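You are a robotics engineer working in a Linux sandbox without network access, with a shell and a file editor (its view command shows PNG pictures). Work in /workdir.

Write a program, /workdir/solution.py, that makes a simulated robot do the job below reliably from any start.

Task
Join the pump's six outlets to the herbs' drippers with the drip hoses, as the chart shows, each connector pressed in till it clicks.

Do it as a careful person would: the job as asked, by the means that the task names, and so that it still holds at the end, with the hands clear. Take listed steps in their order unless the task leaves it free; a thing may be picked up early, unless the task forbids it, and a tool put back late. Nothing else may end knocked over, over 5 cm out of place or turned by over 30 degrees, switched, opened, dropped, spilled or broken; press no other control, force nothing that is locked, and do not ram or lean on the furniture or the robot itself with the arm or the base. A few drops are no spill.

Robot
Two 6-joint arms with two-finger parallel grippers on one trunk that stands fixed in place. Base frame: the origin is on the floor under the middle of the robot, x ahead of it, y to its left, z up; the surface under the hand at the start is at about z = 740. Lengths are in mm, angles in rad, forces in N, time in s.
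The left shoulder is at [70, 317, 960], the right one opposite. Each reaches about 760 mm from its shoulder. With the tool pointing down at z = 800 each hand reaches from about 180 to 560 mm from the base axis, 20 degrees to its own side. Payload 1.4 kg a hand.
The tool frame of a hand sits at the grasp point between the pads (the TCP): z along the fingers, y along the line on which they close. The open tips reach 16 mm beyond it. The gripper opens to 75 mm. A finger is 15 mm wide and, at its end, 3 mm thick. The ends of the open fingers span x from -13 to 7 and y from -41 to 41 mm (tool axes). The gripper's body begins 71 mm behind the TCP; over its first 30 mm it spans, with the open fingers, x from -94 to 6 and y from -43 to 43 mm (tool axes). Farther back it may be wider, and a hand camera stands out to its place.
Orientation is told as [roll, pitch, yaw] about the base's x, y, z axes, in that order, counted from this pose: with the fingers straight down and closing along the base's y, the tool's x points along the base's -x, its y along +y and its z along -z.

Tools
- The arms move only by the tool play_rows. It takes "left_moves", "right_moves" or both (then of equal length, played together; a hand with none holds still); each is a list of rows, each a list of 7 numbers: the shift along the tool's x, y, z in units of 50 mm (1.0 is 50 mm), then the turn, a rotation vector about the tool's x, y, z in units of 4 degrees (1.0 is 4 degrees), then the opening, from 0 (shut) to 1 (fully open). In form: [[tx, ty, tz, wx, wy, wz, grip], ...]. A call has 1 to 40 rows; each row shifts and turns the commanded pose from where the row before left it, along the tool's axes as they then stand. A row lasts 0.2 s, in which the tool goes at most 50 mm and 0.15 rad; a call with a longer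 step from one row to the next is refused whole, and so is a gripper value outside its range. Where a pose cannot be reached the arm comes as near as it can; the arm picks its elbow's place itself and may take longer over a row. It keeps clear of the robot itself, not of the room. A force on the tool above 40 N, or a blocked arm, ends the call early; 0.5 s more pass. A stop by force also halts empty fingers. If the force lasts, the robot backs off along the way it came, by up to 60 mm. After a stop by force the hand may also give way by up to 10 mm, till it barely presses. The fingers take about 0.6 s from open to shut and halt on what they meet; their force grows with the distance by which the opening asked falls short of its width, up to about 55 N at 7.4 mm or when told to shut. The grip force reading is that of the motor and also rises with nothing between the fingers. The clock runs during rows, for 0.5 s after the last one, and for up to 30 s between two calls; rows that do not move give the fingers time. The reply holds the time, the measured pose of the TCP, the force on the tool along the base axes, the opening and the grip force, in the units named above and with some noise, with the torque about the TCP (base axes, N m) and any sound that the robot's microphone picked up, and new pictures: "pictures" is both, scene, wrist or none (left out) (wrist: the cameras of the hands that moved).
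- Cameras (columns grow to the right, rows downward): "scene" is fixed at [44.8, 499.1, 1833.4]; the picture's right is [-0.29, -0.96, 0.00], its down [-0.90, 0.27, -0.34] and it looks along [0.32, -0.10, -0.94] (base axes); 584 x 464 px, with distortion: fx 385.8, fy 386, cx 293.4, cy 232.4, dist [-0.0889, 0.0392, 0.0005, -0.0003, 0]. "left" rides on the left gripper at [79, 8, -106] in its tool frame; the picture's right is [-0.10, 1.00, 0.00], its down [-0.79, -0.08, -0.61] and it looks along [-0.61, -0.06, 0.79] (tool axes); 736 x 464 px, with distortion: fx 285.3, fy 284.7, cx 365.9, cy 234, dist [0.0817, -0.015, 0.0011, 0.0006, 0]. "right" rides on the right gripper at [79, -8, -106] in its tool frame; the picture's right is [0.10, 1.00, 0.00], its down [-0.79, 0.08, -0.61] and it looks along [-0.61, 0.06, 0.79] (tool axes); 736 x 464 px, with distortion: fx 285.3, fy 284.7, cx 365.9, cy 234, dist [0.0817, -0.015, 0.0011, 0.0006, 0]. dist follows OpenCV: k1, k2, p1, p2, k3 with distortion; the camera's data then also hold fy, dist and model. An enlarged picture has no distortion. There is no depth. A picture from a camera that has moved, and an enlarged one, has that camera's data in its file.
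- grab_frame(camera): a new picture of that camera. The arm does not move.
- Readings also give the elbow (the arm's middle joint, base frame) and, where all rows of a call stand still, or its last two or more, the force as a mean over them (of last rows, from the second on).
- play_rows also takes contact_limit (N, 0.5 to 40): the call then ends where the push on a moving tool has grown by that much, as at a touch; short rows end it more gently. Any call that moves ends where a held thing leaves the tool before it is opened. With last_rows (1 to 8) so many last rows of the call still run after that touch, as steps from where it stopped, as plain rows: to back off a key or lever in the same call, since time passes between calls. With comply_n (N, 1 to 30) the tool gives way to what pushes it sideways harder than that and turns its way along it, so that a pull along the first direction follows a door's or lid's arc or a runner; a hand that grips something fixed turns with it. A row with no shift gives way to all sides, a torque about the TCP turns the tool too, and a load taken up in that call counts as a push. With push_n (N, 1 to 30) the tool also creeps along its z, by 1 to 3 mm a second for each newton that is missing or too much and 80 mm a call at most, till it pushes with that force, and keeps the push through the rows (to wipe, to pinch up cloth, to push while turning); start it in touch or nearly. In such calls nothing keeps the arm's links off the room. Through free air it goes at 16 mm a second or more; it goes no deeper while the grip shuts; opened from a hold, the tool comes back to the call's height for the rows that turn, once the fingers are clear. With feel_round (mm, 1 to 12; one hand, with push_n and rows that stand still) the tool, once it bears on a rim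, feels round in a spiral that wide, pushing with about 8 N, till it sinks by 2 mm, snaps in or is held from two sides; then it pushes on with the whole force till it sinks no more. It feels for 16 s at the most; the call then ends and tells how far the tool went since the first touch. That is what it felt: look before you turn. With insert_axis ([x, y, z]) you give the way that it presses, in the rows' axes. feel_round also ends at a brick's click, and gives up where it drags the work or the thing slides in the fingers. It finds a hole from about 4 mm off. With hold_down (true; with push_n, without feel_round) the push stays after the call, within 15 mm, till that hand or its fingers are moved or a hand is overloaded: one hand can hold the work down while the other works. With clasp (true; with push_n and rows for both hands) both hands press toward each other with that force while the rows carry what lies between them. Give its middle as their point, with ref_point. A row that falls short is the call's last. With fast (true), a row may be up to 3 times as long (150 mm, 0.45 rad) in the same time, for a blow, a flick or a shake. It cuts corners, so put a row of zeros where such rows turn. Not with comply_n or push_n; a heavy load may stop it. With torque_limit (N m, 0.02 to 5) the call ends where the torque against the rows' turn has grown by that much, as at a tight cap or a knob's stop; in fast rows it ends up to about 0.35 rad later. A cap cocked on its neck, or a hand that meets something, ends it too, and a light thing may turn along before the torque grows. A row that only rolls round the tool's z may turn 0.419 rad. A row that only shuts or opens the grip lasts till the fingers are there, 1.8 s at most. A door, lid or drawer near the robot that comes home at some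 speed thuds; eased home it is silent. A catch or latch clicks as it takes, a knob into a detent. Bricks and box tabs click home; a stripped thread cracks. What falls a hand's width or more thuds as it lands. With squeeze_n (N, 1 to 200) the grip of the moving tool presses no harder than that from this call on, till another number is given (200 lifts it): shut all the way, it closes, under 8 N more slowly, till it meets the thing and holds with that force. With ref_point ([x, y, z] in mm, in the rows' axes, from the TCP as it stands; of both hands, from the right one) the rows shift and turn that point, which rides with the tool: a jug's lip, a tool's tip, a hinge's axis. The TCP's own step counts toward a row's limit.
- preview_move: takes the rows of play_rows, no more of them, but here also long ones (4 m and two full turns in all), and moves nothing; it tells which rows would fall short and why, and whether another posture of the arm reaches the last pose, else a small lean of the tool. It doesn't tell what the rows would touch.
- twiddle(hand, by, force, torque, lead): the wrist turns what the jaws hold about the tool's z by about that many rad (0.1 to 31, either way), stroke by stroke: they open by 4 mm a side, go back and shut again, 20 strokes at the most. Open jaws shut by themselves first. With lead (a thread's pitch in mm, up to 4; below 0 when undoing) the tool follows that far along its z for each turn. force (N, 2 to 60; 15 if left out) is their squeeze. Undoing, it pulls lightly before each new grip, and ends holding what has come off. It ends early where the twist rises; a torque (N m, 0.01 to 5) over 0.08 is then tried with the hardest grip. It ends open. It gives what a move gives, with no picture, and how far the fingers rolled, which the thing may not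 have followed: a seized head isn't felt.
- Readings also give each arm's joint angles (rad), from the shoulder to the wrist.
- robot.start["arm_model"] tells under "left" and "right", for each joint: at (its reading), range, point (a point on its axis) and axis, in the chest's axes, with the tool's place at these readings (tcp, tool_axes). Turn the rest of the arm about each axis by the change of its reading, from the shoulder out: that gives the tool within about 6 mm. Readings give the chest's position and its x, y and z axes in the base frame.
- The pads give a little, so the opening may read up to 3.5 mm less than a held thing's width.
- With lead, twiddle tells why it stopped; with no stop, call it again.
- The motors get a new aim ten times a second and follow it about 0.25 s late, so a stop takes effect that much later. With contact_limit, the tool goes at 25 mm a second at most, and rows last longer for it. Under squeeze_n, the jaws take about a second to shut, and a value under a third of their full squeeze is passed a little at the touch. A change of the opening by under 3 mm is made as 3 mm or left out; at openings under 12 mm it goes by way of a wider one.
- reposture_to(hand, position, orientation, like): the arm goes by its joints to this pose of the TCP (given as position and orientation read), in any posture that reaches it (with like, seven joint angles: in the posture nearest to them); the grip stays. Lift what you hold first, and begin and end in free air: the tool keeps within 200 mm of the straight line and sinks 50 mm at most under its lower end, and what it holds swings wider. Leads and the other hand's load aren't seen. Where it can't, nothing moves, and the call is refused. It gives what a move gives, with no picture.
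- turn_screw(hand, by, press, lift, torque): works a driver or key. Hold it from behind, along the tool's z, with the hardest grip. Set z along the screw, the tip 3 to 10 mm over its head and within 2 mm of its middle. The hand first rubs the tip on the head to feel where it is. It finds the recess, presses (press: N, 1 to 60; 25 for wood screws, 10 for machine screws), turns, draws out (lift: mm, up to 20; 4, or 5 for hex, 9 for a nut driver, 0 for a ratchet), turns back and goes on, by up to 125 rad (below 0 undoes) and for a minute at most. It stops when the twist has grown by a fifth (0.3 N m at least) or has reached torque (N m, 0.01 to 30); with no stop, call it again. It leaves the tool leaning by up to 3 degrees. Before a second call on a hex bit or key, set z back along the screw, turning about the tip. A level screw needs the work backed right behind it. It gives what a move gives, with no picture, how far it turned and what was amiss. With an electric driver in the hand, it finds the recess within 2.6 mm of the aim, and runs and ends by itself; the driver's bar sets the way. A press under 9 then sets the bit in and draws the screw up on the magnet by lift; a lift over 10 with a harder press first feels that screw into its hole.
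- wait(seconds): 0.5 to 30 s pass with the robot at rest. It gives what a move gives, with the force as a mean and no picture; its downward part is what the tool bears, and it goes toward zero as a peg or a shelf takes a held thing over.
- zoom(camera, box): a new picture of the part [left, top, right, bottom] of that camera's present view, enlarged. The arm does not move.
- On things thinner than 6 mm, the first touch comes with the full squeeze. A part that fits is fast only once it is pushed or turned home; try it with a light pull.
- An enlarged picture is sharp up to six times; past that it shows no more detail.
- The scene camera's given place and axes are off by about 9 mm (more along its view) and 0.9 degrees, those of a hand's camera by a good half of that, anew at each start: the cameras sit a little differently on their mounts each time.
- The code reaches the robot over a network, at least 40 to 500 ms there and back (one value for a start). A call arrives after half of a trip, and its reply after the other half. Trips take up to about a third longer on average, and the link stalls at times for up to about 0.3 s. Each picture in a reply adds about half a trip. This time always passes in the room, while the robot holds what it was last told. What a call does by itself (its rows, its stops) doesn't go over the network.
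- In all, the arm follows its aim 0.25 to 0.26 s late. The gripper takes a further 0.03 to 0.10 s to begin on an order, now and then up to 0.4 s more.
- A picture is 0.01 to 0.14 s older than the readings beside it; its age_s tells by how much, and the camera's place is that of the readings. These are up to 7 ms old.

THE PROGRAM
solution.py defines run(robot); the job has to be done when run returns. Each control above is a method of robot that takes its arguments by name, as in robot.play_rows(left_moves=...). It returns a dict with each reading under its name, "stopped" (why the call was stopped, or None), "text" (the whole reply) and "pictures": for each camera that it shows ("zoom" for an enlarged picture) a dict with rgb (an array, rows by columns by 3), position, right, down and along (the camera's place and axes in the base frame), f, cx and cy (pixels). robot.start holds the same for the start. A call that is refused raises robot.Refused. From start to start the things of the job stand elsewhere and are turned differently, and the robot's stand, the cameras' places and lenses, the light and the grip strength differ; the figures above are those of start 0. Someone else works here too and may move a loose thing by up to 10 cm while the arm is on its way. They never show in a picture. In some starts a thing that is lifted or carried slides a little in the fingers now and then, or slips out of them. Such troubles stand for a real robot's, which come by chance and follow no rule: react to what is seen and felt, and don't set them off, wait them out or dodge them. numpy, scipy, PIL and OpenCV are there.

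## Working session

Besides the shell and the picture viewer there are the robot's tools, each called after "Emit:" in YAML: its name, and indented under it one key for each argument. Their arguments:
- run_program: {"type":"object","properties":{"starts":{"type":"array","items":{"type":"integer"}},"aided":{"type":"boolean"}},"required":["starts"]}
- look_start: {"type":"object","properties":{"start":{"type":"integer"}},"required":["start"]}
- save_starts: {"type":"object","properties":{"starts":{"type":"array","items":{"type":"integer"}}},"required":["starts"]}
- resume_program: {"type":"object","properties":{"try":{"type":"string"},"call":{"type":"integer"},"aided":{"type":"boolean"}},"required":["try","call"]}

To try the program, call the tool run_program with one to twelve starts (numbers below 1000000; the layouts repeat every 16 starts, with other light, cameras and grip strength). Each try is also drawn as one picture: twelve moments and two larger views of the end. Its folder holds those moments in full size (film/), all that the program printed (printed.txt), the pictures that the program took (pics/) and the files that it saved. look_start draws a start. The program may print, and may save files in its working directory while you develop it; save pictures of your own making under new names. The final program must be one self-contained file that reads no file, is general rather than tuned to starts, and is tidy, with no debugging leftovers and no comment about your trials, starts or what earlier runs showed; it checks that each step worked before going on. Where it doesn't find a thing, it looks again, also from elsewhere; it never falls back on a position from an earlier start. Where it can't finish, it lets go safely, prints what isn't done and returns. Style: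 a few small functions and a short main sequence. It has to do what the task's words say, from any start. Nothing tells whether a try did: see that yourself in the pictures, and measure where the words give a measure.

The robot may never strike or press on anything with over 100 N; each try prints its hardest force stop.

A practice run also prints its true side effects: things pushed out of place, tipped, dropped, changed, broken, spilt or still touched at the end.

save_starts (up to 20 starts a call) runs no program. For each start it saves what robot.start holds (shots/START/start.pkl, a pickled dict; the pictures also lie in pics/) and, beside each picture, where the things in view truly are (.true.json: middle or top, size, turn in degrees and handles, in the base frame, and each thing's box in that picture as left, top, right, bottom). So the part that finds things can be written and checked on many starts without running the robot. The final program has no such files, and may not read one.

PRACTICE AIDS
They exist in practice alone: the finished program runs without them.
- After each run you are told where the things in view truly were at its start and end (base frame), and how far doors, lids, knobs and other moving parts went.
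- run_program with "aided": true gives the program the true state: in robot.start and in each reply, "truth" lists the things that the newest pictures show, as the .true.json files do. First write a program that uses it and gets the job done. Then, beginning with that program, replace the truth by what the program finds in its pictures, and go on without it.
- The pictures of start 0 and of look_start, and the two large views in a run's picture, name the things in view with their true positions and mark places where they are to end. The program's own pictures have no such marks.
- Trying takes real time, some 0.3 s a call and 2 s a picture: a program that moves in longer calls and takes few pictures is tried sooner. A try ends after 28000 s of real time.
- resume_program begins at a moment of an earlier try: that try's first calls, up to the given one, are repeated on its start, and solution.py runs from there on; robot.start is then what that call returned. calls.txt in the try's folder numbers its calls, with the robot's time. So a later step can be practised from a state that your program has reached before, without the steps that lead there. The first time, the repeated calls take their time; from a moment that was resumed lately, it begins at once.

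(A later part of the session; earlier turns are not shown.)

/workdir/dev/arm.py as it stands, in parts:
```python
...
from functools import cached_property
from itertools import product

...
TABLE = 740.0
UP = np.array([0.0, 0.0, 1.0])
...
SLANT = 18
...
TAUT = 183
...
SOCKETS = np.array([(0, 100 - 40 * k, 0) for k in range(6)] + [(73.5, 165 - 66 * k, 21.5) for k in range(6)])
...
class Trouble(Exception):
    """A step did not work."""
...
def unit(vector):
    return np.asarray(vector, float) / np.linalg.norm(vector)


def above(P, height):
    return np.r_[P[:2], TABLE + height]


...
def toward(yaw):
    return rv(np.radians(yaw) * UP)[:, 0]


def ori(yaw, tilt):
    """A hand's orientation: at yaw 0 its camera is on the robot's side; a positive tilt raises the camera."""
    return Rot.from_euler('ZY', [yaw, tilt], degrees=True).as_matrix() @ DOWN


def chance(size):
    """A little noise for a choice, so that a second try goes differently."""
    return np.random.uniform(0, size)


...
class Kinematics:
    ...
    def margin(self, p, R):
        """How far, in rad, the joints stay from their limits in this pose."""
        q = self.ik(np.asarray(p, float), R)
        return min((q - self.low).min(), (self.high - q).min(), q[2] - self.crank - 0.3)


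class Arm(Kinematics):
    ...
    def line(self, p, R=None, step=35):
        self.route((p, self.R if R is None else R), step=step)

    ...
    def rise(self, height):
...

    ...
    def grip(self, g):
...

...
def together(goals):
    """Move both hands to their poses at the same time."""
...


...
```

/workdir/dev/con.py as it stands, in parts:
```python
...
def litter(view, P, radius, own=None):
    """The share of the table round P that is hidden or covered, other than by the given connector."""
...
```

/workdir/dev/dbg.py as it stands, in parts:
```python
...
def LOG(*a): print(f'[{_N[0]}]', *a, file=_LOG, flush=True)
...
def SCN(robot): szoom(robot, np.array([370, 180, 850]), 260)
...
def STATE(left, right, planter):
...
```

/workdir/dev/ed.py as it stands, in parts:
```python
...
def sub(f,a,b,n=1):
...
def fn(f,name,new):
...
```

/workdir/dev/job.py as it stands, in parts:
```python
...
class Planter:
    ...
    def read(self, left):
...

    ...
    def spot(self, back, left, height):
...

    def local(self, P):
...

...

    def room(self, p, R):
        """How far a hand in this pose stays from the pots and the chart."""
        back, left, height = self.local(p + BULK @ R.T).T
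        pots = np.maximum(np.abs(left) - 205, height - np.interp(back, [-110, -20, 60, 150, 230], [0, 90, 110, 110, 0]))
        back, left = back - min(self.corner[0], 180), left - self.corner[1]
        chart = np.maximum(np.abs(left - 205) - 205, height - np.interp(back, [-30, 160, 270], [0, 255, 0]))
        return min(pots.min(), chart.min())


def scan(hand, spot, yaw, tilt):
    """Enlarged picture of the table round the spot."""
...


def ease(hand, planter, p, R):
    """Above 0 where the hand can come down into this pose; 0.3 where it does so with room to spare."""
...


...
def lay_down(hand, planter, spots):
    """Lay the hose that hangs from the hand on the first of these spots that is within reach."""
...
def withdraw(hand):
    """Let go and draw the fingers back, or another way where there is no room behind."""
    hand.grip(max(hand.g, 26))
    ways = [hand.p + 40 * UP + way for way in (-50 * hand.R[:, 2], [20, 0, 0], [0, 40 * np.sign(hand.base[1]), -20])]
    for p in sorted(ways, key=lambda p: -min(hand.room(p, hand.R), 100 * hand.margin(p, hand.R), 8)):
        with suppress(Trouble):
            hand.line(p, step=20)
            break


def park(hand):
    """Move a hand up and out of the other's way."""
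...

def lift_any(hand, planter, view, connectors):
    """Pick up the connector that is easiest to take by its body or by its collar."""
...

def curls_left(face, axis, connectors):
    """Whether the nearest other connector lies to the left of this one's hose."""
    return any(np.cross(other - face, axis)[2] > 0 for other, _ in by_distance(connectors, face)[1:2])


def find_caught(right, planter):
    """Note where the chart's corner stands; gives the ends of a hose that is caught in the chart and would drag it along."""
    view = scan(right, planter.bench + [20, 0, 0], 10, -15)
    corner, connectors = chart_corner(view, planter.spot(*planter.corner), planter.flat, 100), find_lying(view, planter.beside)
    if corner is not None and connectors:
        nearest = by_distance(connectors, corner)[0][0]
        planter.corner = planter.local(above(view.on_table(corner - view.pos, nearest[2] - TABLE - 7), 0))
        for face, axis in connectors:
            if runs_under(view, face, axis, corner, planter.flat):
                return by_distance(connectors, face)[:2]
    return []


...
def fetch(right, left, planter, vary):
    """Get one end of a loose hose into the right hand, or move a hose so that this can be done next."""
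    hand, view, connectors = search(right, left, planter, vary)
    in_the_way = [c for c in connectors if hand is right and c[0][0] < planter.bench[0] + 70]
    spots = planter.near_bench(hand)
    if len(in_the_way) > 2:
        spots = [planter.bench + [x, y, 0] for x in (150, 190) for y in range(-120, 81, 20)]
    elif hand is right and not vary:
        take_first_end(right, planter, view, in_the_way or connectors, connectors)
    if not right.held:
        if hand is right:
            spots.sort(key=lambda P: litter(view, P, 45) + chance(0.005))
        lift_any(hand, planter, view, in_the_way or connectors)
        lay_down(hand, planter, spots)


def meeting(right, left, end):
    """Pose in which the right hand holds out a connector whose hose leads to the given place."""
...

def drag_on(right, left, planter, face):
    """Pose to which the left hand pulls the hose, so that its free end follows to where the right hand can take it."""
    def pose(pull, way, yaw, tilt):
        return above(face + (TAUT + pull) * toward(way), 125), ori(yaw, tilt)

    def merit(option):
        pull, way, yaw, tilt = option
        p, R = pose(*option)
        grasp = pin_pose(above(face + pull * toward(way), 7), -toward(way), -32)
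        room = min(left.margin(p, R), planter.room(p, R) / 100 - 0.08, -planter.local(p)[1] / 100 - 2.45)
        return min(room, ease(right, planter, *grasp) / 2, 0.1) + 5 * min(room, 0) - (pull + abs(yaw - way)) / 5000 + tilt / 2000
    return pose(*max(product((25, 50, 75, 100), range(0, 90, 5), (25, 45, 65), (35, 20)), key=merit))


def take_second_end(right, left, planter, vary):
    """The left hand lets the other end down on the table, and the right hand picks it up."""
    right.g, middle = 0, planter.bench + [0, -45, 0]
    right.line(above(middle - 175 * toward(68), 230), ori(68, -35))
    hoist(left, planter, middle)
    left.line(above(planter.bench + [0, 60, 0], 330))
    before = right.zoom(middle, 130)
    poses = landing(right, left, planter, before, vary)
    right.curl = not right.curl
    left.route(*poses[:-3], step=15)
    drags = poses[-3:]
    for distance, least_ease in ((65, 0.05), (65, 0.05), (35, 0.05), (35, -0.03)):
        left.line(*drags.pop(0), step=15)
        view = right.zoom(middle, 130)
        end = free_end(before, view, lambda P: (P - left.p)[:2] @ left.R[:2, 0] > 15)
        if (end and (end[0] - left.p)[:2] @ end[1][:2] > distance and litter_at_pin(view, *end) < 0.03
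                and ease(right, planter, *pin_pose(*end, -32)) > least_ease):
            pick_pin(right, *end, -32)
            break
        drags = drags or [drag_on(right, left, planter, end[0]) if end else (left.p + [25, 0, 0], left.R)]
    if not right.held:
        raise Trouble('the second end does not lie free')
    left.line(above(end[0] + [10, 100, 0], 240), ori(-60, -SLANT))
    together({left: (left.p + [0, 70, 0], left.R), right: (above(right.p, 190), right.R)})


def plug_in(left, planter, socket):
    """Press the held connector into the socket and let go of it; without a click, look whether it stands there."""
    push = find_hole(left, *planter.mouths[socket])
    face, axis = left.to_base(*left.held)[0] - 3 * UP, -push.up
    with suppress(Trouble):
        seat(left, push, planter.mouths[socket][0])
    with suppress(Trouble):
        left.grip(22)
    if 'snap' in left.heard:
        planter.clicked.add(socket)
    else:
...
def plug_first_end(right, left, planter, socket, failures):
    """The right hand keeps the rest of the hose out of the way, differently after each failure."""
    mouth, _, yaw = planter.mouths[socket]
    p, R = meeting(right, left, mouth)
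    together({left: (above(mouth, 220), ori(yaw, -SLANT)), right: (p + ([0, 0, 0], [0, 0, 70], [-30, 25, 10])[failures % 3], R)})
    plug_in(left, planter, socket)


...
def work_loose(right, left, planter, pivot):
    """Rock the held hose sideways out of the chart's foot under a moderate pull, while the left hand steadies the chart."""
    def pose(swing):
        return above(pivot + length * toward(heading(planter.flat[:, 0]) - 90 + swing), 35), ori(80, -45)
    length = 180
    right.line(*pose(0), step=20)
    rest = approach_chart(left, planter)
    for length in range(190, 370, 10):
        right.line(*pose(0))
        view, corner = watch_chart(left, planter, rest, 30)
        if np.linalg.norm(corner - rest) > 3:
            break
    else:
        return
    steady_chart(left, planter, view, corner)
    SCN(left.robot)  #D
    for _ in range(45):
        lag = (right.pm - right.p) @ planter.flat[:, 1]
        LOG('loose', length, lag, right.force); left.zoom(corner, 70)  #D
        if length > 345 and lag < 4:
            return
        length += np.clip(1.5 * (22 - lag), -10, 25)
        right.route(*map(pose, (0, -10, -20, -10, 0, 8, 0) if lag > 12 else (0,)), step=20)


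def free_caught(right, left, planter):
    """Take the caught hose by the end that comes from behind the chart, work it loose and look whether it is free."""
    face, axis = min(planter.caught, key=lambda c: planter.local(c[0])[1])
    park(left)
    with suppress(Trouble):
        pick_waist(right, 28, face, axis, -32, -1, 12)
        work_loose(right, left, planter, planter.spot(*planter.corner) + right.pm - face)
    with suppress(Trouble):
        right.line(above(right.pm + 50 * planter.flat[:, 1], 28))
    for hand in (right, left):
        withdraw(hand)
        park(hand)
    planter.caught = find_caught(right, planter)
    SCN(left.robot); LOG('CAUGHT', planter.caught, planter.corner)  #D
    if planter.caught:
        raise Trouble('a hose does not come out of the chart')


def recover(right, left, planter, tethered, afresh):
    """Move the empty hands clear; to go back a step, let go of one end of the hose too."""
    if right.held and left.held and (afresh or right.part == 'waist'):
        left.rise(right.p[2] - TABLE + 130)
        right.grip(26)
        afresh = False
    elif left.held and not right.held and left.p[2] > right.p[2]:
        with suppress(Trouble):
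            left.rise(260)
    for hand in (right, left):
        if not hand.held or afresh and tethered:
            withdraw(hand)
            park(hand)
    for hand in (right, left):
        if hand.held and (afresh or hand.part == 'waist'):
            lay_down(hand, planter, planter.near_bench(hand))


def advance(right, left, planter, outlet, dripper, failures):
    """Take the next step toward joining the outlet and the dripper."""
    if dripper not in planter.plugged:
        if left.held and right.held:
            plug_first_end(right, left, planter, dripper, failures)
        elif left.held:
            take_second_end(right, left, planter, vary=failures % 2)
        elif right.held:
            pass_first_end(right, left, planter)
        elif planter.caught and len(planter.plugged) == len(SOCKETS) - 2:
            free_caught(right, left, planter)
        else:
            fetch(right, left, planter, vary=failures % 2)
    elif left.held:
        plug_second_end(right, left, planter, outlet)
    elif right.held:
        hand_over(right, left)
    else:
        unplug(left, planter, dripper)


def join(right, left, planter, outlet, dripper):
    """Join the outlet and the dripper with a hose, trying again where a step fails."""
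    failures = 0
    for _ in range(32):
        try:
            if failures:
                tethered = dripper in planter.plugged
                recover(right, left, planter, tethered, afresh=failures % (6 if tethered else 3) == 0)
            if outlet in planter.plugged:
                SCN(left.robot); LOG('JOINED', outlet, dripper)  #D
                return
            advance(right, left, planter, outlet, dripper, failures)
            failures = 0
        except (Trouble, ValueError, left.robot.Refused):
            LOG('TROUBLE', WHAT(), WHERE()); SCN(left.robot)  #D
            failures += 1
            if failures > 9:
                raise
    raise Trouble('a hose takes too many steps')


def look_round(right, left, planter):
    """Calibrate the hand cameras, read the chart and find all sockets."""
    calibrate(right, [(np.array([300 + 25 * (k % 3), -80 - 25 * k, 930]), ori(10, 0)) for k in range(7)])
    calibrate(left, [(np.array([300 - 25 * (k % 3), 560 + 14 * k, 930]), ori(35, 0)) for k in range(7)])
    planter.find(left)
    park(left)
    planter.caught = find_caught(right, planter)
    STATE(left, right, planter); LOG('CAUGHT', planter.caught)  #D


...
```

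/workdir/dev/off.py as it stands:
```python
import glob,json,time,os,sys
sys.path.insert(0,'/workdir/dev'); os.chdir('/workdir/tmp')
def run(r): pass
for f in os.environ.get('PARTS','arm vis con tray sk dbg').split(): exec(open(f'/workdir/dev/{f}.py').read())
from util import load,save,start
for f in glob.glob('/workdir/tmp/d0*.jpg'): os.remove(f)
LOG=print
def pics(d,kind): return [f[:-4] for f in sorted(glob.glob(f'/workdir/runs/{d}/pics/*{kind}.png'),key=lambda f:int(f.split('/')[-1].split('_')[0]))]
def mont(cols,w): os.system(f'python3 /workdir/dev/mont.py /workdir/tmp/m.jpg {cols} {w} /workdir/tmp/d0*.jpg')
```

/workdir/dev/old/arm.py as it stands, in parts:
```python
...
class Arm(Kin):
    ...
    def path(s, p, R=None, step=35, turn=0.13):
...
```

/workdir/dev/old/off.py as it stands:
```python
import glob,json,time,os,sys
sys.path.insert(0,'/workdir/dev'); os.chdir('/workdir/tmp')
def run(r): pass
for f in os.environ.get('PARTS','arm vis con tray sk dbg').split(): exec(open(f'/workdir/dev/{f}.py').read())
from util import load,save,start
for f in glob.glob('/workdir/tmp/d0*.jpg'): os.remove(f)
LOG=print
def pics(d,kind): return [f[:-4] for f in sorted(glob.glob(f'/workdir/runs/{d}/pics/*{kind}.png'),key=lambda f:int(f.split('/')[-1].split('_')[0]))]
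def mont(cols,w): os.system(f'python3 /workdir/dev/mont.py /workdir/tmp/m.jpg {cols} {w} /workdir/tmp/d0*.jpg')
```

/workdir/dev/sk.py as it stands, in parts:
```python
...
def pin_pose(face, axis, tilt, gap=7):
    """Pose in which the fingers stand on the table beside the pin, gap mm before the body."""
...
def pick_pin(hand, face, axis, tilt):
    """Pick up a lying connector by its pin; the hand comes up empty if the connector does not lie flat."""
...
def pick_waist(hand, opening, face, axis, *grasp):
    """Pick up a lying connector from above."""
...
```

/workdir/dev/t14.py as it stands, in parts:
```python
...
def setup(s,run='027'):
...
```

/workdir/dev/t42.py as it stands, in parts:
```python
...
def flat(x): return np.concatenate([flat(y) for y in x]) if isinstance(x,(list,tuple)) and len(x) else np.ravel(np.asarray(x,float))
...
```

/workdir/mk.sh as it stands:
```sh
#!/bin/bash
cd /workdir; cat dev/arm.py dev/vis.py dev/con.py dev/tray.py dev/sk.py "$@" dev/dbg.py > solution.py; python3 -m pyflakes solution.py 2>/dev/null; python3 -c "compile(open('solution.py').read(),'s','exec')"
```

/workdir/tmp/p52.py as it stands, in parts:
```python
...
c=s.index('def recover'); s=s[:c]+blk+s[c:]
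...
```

```bash
cd /workdir; mkdir -p dev/old/v51; cp dev/{arm,vis,con,tray,sk,job,dbg}.py dev/old/v51/; cat > tmp/p55.py <<'E'
import sys; sys.path.insert(0,'dev')
from ed import *
sub('job','''    def room(self, p, R):
        """How far a hand in this pose stays from the pots and the chart."""''','''    def behind_bench(self):
        """Spots on which the right hand can lay a hose out of the way."""
        return [self.bench + [x, y, 0] for x in (150, 190) for y in range(-120, 81, 20)]

    def room(self, p, R):
        """How far a hand in this pose stays from the pots and the chart."""''')
sub('job','''def curls_left(''','''def by_litter(view, spots):
    return sorted(spots, key=lambda P: litter(view, P, 45) + chance(0.005))


def curls_left(''')
sub('job','''def find_caught(right, planter):''','''def find_caught(planter, view):''')
sub('job','''would drag it along."""
    view = scan(right, planter.bench + [20, 0, 0], 10, -15)
''','''would drag it along."""
''')
sub('job','''        spots = [planter.bench + [x, y, 0] for x in (150, 190) for y in range(-120, 81, 20)]
''','''        spots = planter.behind_bench()
''')
sub('job','''        if hand is right:
            spots.sort(key=lambda P: litter(view, P, 45) + chance(0.005))
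        lift_any(hand, planter, view, in_the_way or connectors)
        lay_down(hand, planter, spots)
''','''        lift_any(hand, planter, view, in_the_way or connectors)
        lay_down(hand, planter, by_litter(view, spots) if hand is right else spots)
''')
fn('job','drag_on','''def drag_on(right, left, planter, face):
    """Pose to which the left hand pulls the hose, so that its free end follows to where the right hand can take it."""
    def pose(pull, way, yaw, tilt):
        return above(face + (TAUT + pull) * toward(way), 125), ori(yaw, tilt)

    def room(p, R):
        return min(left.margin(p, R), planter.room(p, R) / 100 - 0.08, -planter.local(p)[1] / 100 - 2.45)

    def merit(option):
        pull, way, yaw, tilt = option
        grasp = pin_pose(above(face + pull * toward(way), 7), -toward(way), -32)
        return min(room(*pose(*option)), ease(right, planter, *grasp) / 2, 0.1) - (pull + abs(yaw - way)) / 5000 + tilt / 2000
    options = [o for o in product((25, 50, 75, 100), range(0, 90, 5), (25, 45, 65), (35, 20)) if room(*pose(*o)) > 0]
    if not options:
        raise Trouble('there is no room to drag the hose')
    return pose(*max(options, key=merit))
''')
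sub('job','''            pick_pin(right, *end, -32)
            break
        drags = drags or [drag_on(right, left, planter, end[0]) if end else (left.p + [25, 0, 0], left.R)]
    if not right.held:
        raise Trouble('the second end does not lie free')
    left.line(above(end[0] + [10, 100, 0], 240), ori(-60, -SLANT))
    together({left: (left.p + [0, 70, 0], left.R), right: (above(right.p, 190), right.R)})
''','''            pick_pin(right, *end, -32)
            break
        if not drags and not end:
            break
        drags = drags or [drag_on(right, left, planter, end[0])]
    if not right.held:
        raise Trouble('the second end does not lie free')


def lift_both_ends(right, left, planter):
    """The right hand makes way, and the left one turns so that the hose will not wind round its pin; then both rise."""
    def merit(p):
        apart = min(np.linalg.norm((p - left.p)[:2]), 125)
        return min(ease(right, planter, p, right.R), 0.05) + apart / 400 - np.linalg.norm(p - right.p) / 1000
    start = above(right.p, max(right.p[2] - TABLE, 40))
    right.line(max((start + way * toward(yaw) for way in (0, 30, 60, 90) for yaw in range(180, 301, 20)), key=merit), step=20)
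    left.line(above(right.p + [20, 105, 0], 240), ori(-60, -SLANT))
    together({left: (left.p + [0, 70, 0], left.R), right: (above(right.p, 190), right.R)})
''')
sub('job','''    mouth, _, yaw = planter.mouths[socket]
    p, R = meeting(right, left, mouth)
''','''    if right.p[2] < TABLE + 120:
        lift_both_ends(right, left, planter)
    mouth, _, yaw = planter.mouths[socket]
    p, R = meeting(right, left, mouth)
''')
sub('job','for _ in range(45):','for _ in range(80):')
sub('job','''if lag > 12 else (0,)), step=20)
''','''if lag > 12 else (0,)), step=20)
    raise Trouble('a hose does not come out of the chart')
''')
fn('job','free_caught','''def free_caught(right, left, planter, view):
    """Take the caught hose by the end that comes from behind the chart, work it loose and lay it aside."""
    face, axis = min(planter.caught, key=lambda c: planter.local(c[0])[1])
    with suppress(Trouble):
        pick_waist(right, 28, face, axis, -32, -1, 12)
        work_loose(right, left, planter, planter.spot(*planter.corner) + right.pm - face)
        withdraw(left)
        park(left)
        lay_down(right, planter, by_litter(view, planter.behind_bench()))
    if right.held:
        with suppress(Trouble):
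            right.line(above(right.pm + 50 * planter.flat[:, 1], 28))
    for hand in (right, left):
        withdraw(hand)
        park(hand)


def clear_chart(right, left, planter):
    """See to it that no hose is caught in the chart."""
    for tries_left in (3, 2, 1, 0):
        view = scan(right, planter.bench + [20, 0, 0], 10, -15)
        planter.caught = find_caught(planter, view)
        STATE(left, right, planter); SCN(left.robot); LOG('CAUGHT', planter.caught, planter.corner)  #D
        if not planter.caught or not tries_left:
            break
        free_caught(right, left, planter, view)
''')
sub('job','''        left.rise(right.p[2] - TABLE + 130)
        right.grip(26)
''','''        with suppress(Trouble):
            left.rise(right.p[2] - TABLE + 130)
        right.grip(26)
''')
sub('job','''        elif planter.caught and len(planter.plugged) == len(SOCKETS) - 2:
            free_caught(right, left, planter)
''','')
sub('job','''    for _ in range(32):
        try:
            if failures:
                tethered = dripper in planter.plugged
                recover(''','''    for step in count():
        tethered = dripper in planter.plugged
        if step > 48 and not tethered:
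            raise Trouble('a hose takes too many steps')
        try:
            if failures:
                recover(''')
sub('job','''                raise
    raise Trouble('a hose takes too many steps')
''','''                raise
''')
sub('job','''    planter.caught = find_caught(right, planter)
    STATE(left, right, planter); LOG('CAUGHT', planter.caught)  #D
''','')
sub('job','''                look_round(right, left, planter)
''','''                look_round(right, left, planter)
                clear_chart(right, left, planter)
''')
sub('arm','from itertools import product','from itertools import count, product')
E
python3 tmp/p55.py; cat dev/ed.py; grep -n "count" dev/{arm,vis,con,tray,sk,job}.py | cut -c1-140
```

```text
import re
def sub(f,a,b,n=1):
    f=f'/workdir/dev/{f}.py'; s=open(f).read(); assert a in s,(f,a); open(f,'w').write(s.replace(a,b) if n==0 else s.replace(a,b,n))
def fn(f,name,new):
    f=f'/workdir/dev/{f}.py'; s=open(f).read()
    i=re.search(r'^(def|class) '+name+r'[(:]',s,re.M).start(); j=re.search(r'\n\n\n|\Z',s[i:]).start()+i
    open(f,'w').write(s[:i]+new.strip('\n')+s[j:]+('' if j<len(s) else '\n') if new else s[:i]+s[j+3:])
dev/arm.py:11:from itertools import count, product
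dev/arm.py:39:# The order in which the pots, counted from the left, get their hoses: a joined hose tends to fall across the next pot.
dev/arm.py:166:            leg = straight(poses[-1], stop, row_count(poses[-1], stop, step))
dev/arm.py:229:def row_count(a, b, step):
dev/arm.py:241:    n = max(row_count((hand.p, hand.R), goal, 30) for hand, goal in goals.items())
dev/con.py:87:        rays, dark, count = edges(view, silhouette(view, face, axis), max(2.0, reach * scale))
dev/con.py:91:            rays, dark, count = rays[free], dark[free], count / 2
dev/con.py:107:    return face, axis, np.sum(np.exp(-(d / (2.5 * noise)) ** 2)) / count
dev/con.py:160:    for k in np.nonzero(np.bincount(label.ravel())[1:] > 40)[0] + 1:
dev/tray.py:35:    count, joint, own, other = total(1, 1) + 1e-3, 0, 0, 0
dev/tray.py:38:        joint += total(a, b) - sa * sb / count
dev/tray.py:39:        own += total(a * a, 1) - sa * sa / count
dev/tray.py:40:        other += total(1, b * b) - sb * sb / count
dev/tray.py:41:    return joint / np.sqrt(np.maximum((own + 1e-3 * count) * other, 1e-3)) * np.minimum(1, 1.6 * count / disc.sum())
dev/tray.py:45:    """Place of the map's peak, counted from its middle, and its height."""
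dev/job.py:508:    for step in count():
```

```bash
cd /workdir; cat > tmp/p56.py <<'E'
import sys; sys.path.insert(0,'dev')
from ed import *
sub('arm','from itertools import count, product','from itertools import product')
sub('job','''    failures = 0
    for step in count():
        tethered = dripper in planter.plugged
        if step > 48 and not tethered:
            raise Trouble('a hose takes too many steps')
        try:
            if failures:
''','''    steps = failures = 0
    while steps < 48 or dripper in planter.plugged:
        steps += 1
        try:
            if failures:
                tethered = dripper in planter.plugged
''')
sub('job','''                raise

''','''                raise
    raise Trouble('a hose takes too many steps')

''')
E
python3 tmp/p56.py; sed -n '/^def join/,/^def finish/p' dev/job.py | head -50; ./mk.sh dev/job.py; cat > tmp/t.py <<'E'
import sys; sys.path.insert(0,'dev')
exec(open('dev/t14.py').read().split("if __name__")[0]) if False else None
E
sed -n 1,19p dev/t14.py
```

```text
def join(right, left, planter, outlet, dripper):
    """Join the outlet and the dripper with a hose, trying again where a step fails."""
    steps = failures = 0
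    while steps < 48 or dripper in planter.plugged:
        steps += 1
        try:
            if failures:
                tethered = dripper in planter.plugged
                recover(right, left, planter, tethered, afresh=failures % (6 if tethered else 3) == 0)
            if outlet in planter.plugged:
                SCN(left.robot); LOG('JOINED', outlet, dripper)  #D
                return
            advance(right, left, planter, outlet, dripper, failures)
            failures = 0
        except (Trouble, ValueError, left.robot.Refused):
            LOG('TROUBLE', WHAT(), WHERE()); SCN(left.robot)  #D
            failures += 1
            if failures > 9:
                raise
    raise Trouble('a hose takes too many steps')


def look_round(right, left, planter):
    """Calibrate the hand cameras, read the chart and find all sockets."""
    calibrate(right, [(np.array([300 + 25 * (k % 3), -80 - 25 * k, 930]), ori(10, 0)) for k in range(7)])
    calibrate(left, [(np.array([300 - 25 * (k % 3), 560 + 14 * k, 930]), ori(35, 0)) for k in range(7)])
    planter.find(left)
    park(left)


def finish(right, left, planter):
import os; os.environ['PARTS']='arm vis con tray sk job dbg'
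exec(open('/workdir/dev/off.py').read())
import pickle
def setup(s,run='027'):
    st=pickle.load(open(f'/workdir/shots/{s%16}/start.pkl','rb'))
    class Rb: start=st
    hs=[]
    for n in('left','right'):
        a=Arm.__new__(Arm); _init(a,Rb,n); hs.append(a)
    d=pickle.load(open(f'/workdir/runs/{run}_start{s}/state.pkl','rb'))
    pl=Planter.__new__(Planter); pl.__dict__=d['planter']
    for h in hs: h.offset,h.tint=d[h.name]
    return hs[0],hs[1],pl
if __name__=='__main__':
    L,R,pl=setup(9)
    print(L.L,L.w,L.r0,L.base,L.lo,L.hi,L.crank)
    for p in ([407.6,129.5,856.5],[418.6,151.9,864]):
        p=np.array(p);Ro=ori(64,35); W=p+Ro@L.w
        print(pl.room(p,Ro),(W-pl.origin)@pl.flat,np.degrees(L.ik(p,Ro)))
```

```bash
cd /workdir; cat > dev/t52.py <<'E'
exec(open('/workdir/dev/t14.py').read().split("if __name__")[0])
L,R,pl=setup(242,'051'); L.other,R.other=R,L
def play(plans):
    for h,ps in plans.items():
        h.p,h.R=ps[-1]; h.pm,h.Rm=h.p,h.R
        print(h.name,len(ps),h.p.round(),round(min(h.margin(*q) for q in ps),2))
for lp,face,ax in(((442.5,-21,865),(373,-1,747),(-.79,-.61,0)),((413,-62,845),(330,-150,747),(-.79,-.61,0)),((442.5,-21,865),(384,-31,747),(-.95,.31,0)),((413,-62,845),(384,-110,747),(-.5,-.86,0))):
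    L.p,L.R=np.array(lp),ori(55,35); R.p,R.R=pin_pose(np.array(face,float),unit(ax),-32); R.p=R.p+40*UP
    print('---',R.p.round()); lift_both_ends(R,L,pl)
for face in((299,-20),(461,-60),(288,-124),(330,-150),(270,-100),(384,-31)):
    try: p,Ro=drag_on(R,L,pl,np.array([*face,747.])); print(face,p.round(),pl.room(p,Ro))
    except Trouble as t: print(face,t)
print(pl.corner,pl.spot(*pl.corner))
E
python3 dev/t52.py
```

```text
--- [356. -14. 798.]
right 2 [326. -14. 798.] 0.86
left 18 [346.  91. 980.] 0.05
left 5 [346. 161. 980.] 0.46
right 5 [326. -14. 930.] 0.9
--- [ 313. -163.  798.]
right 1 [ 313. -163.  798.] 0.43
left 47 [333. -58. 980.] 0.34
left 5 [333.  12. 980.] 0.37
right 5 [ 313. -163.  930.] 0.47
--- [364. -25. 798.]
right 3 [334. -76. 798.] 0.91
left 61 [354.  29. 980.] 0.14
left 5 [354.  99. 980.] 0.45
right 5 [334. -76. 930.] 0.68
--- [ 373. -128.  798.]
right 3 [ 317. -149.  798.] 0.52
left 18 [337. -44. 980.] 0.04
left 5 [337.  26. 980.] 0.39
right 5 [ 317. -149.  930.] 0.56
(299, -20) there is no room to drag the hose
(461, -60) there is no room to drag the hose
(288, -124) [376.  65. 865.] 19.243610127520128
(330, -150) [418.  39. 865.] 19.243610127520128
(270, -100) [468.  66. 865.] 15.940852843095655
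(384, -31) there is no room to drag the hose
[ 189.46 -237.55    0.  ] [484.87  87.56 740.  ]
```

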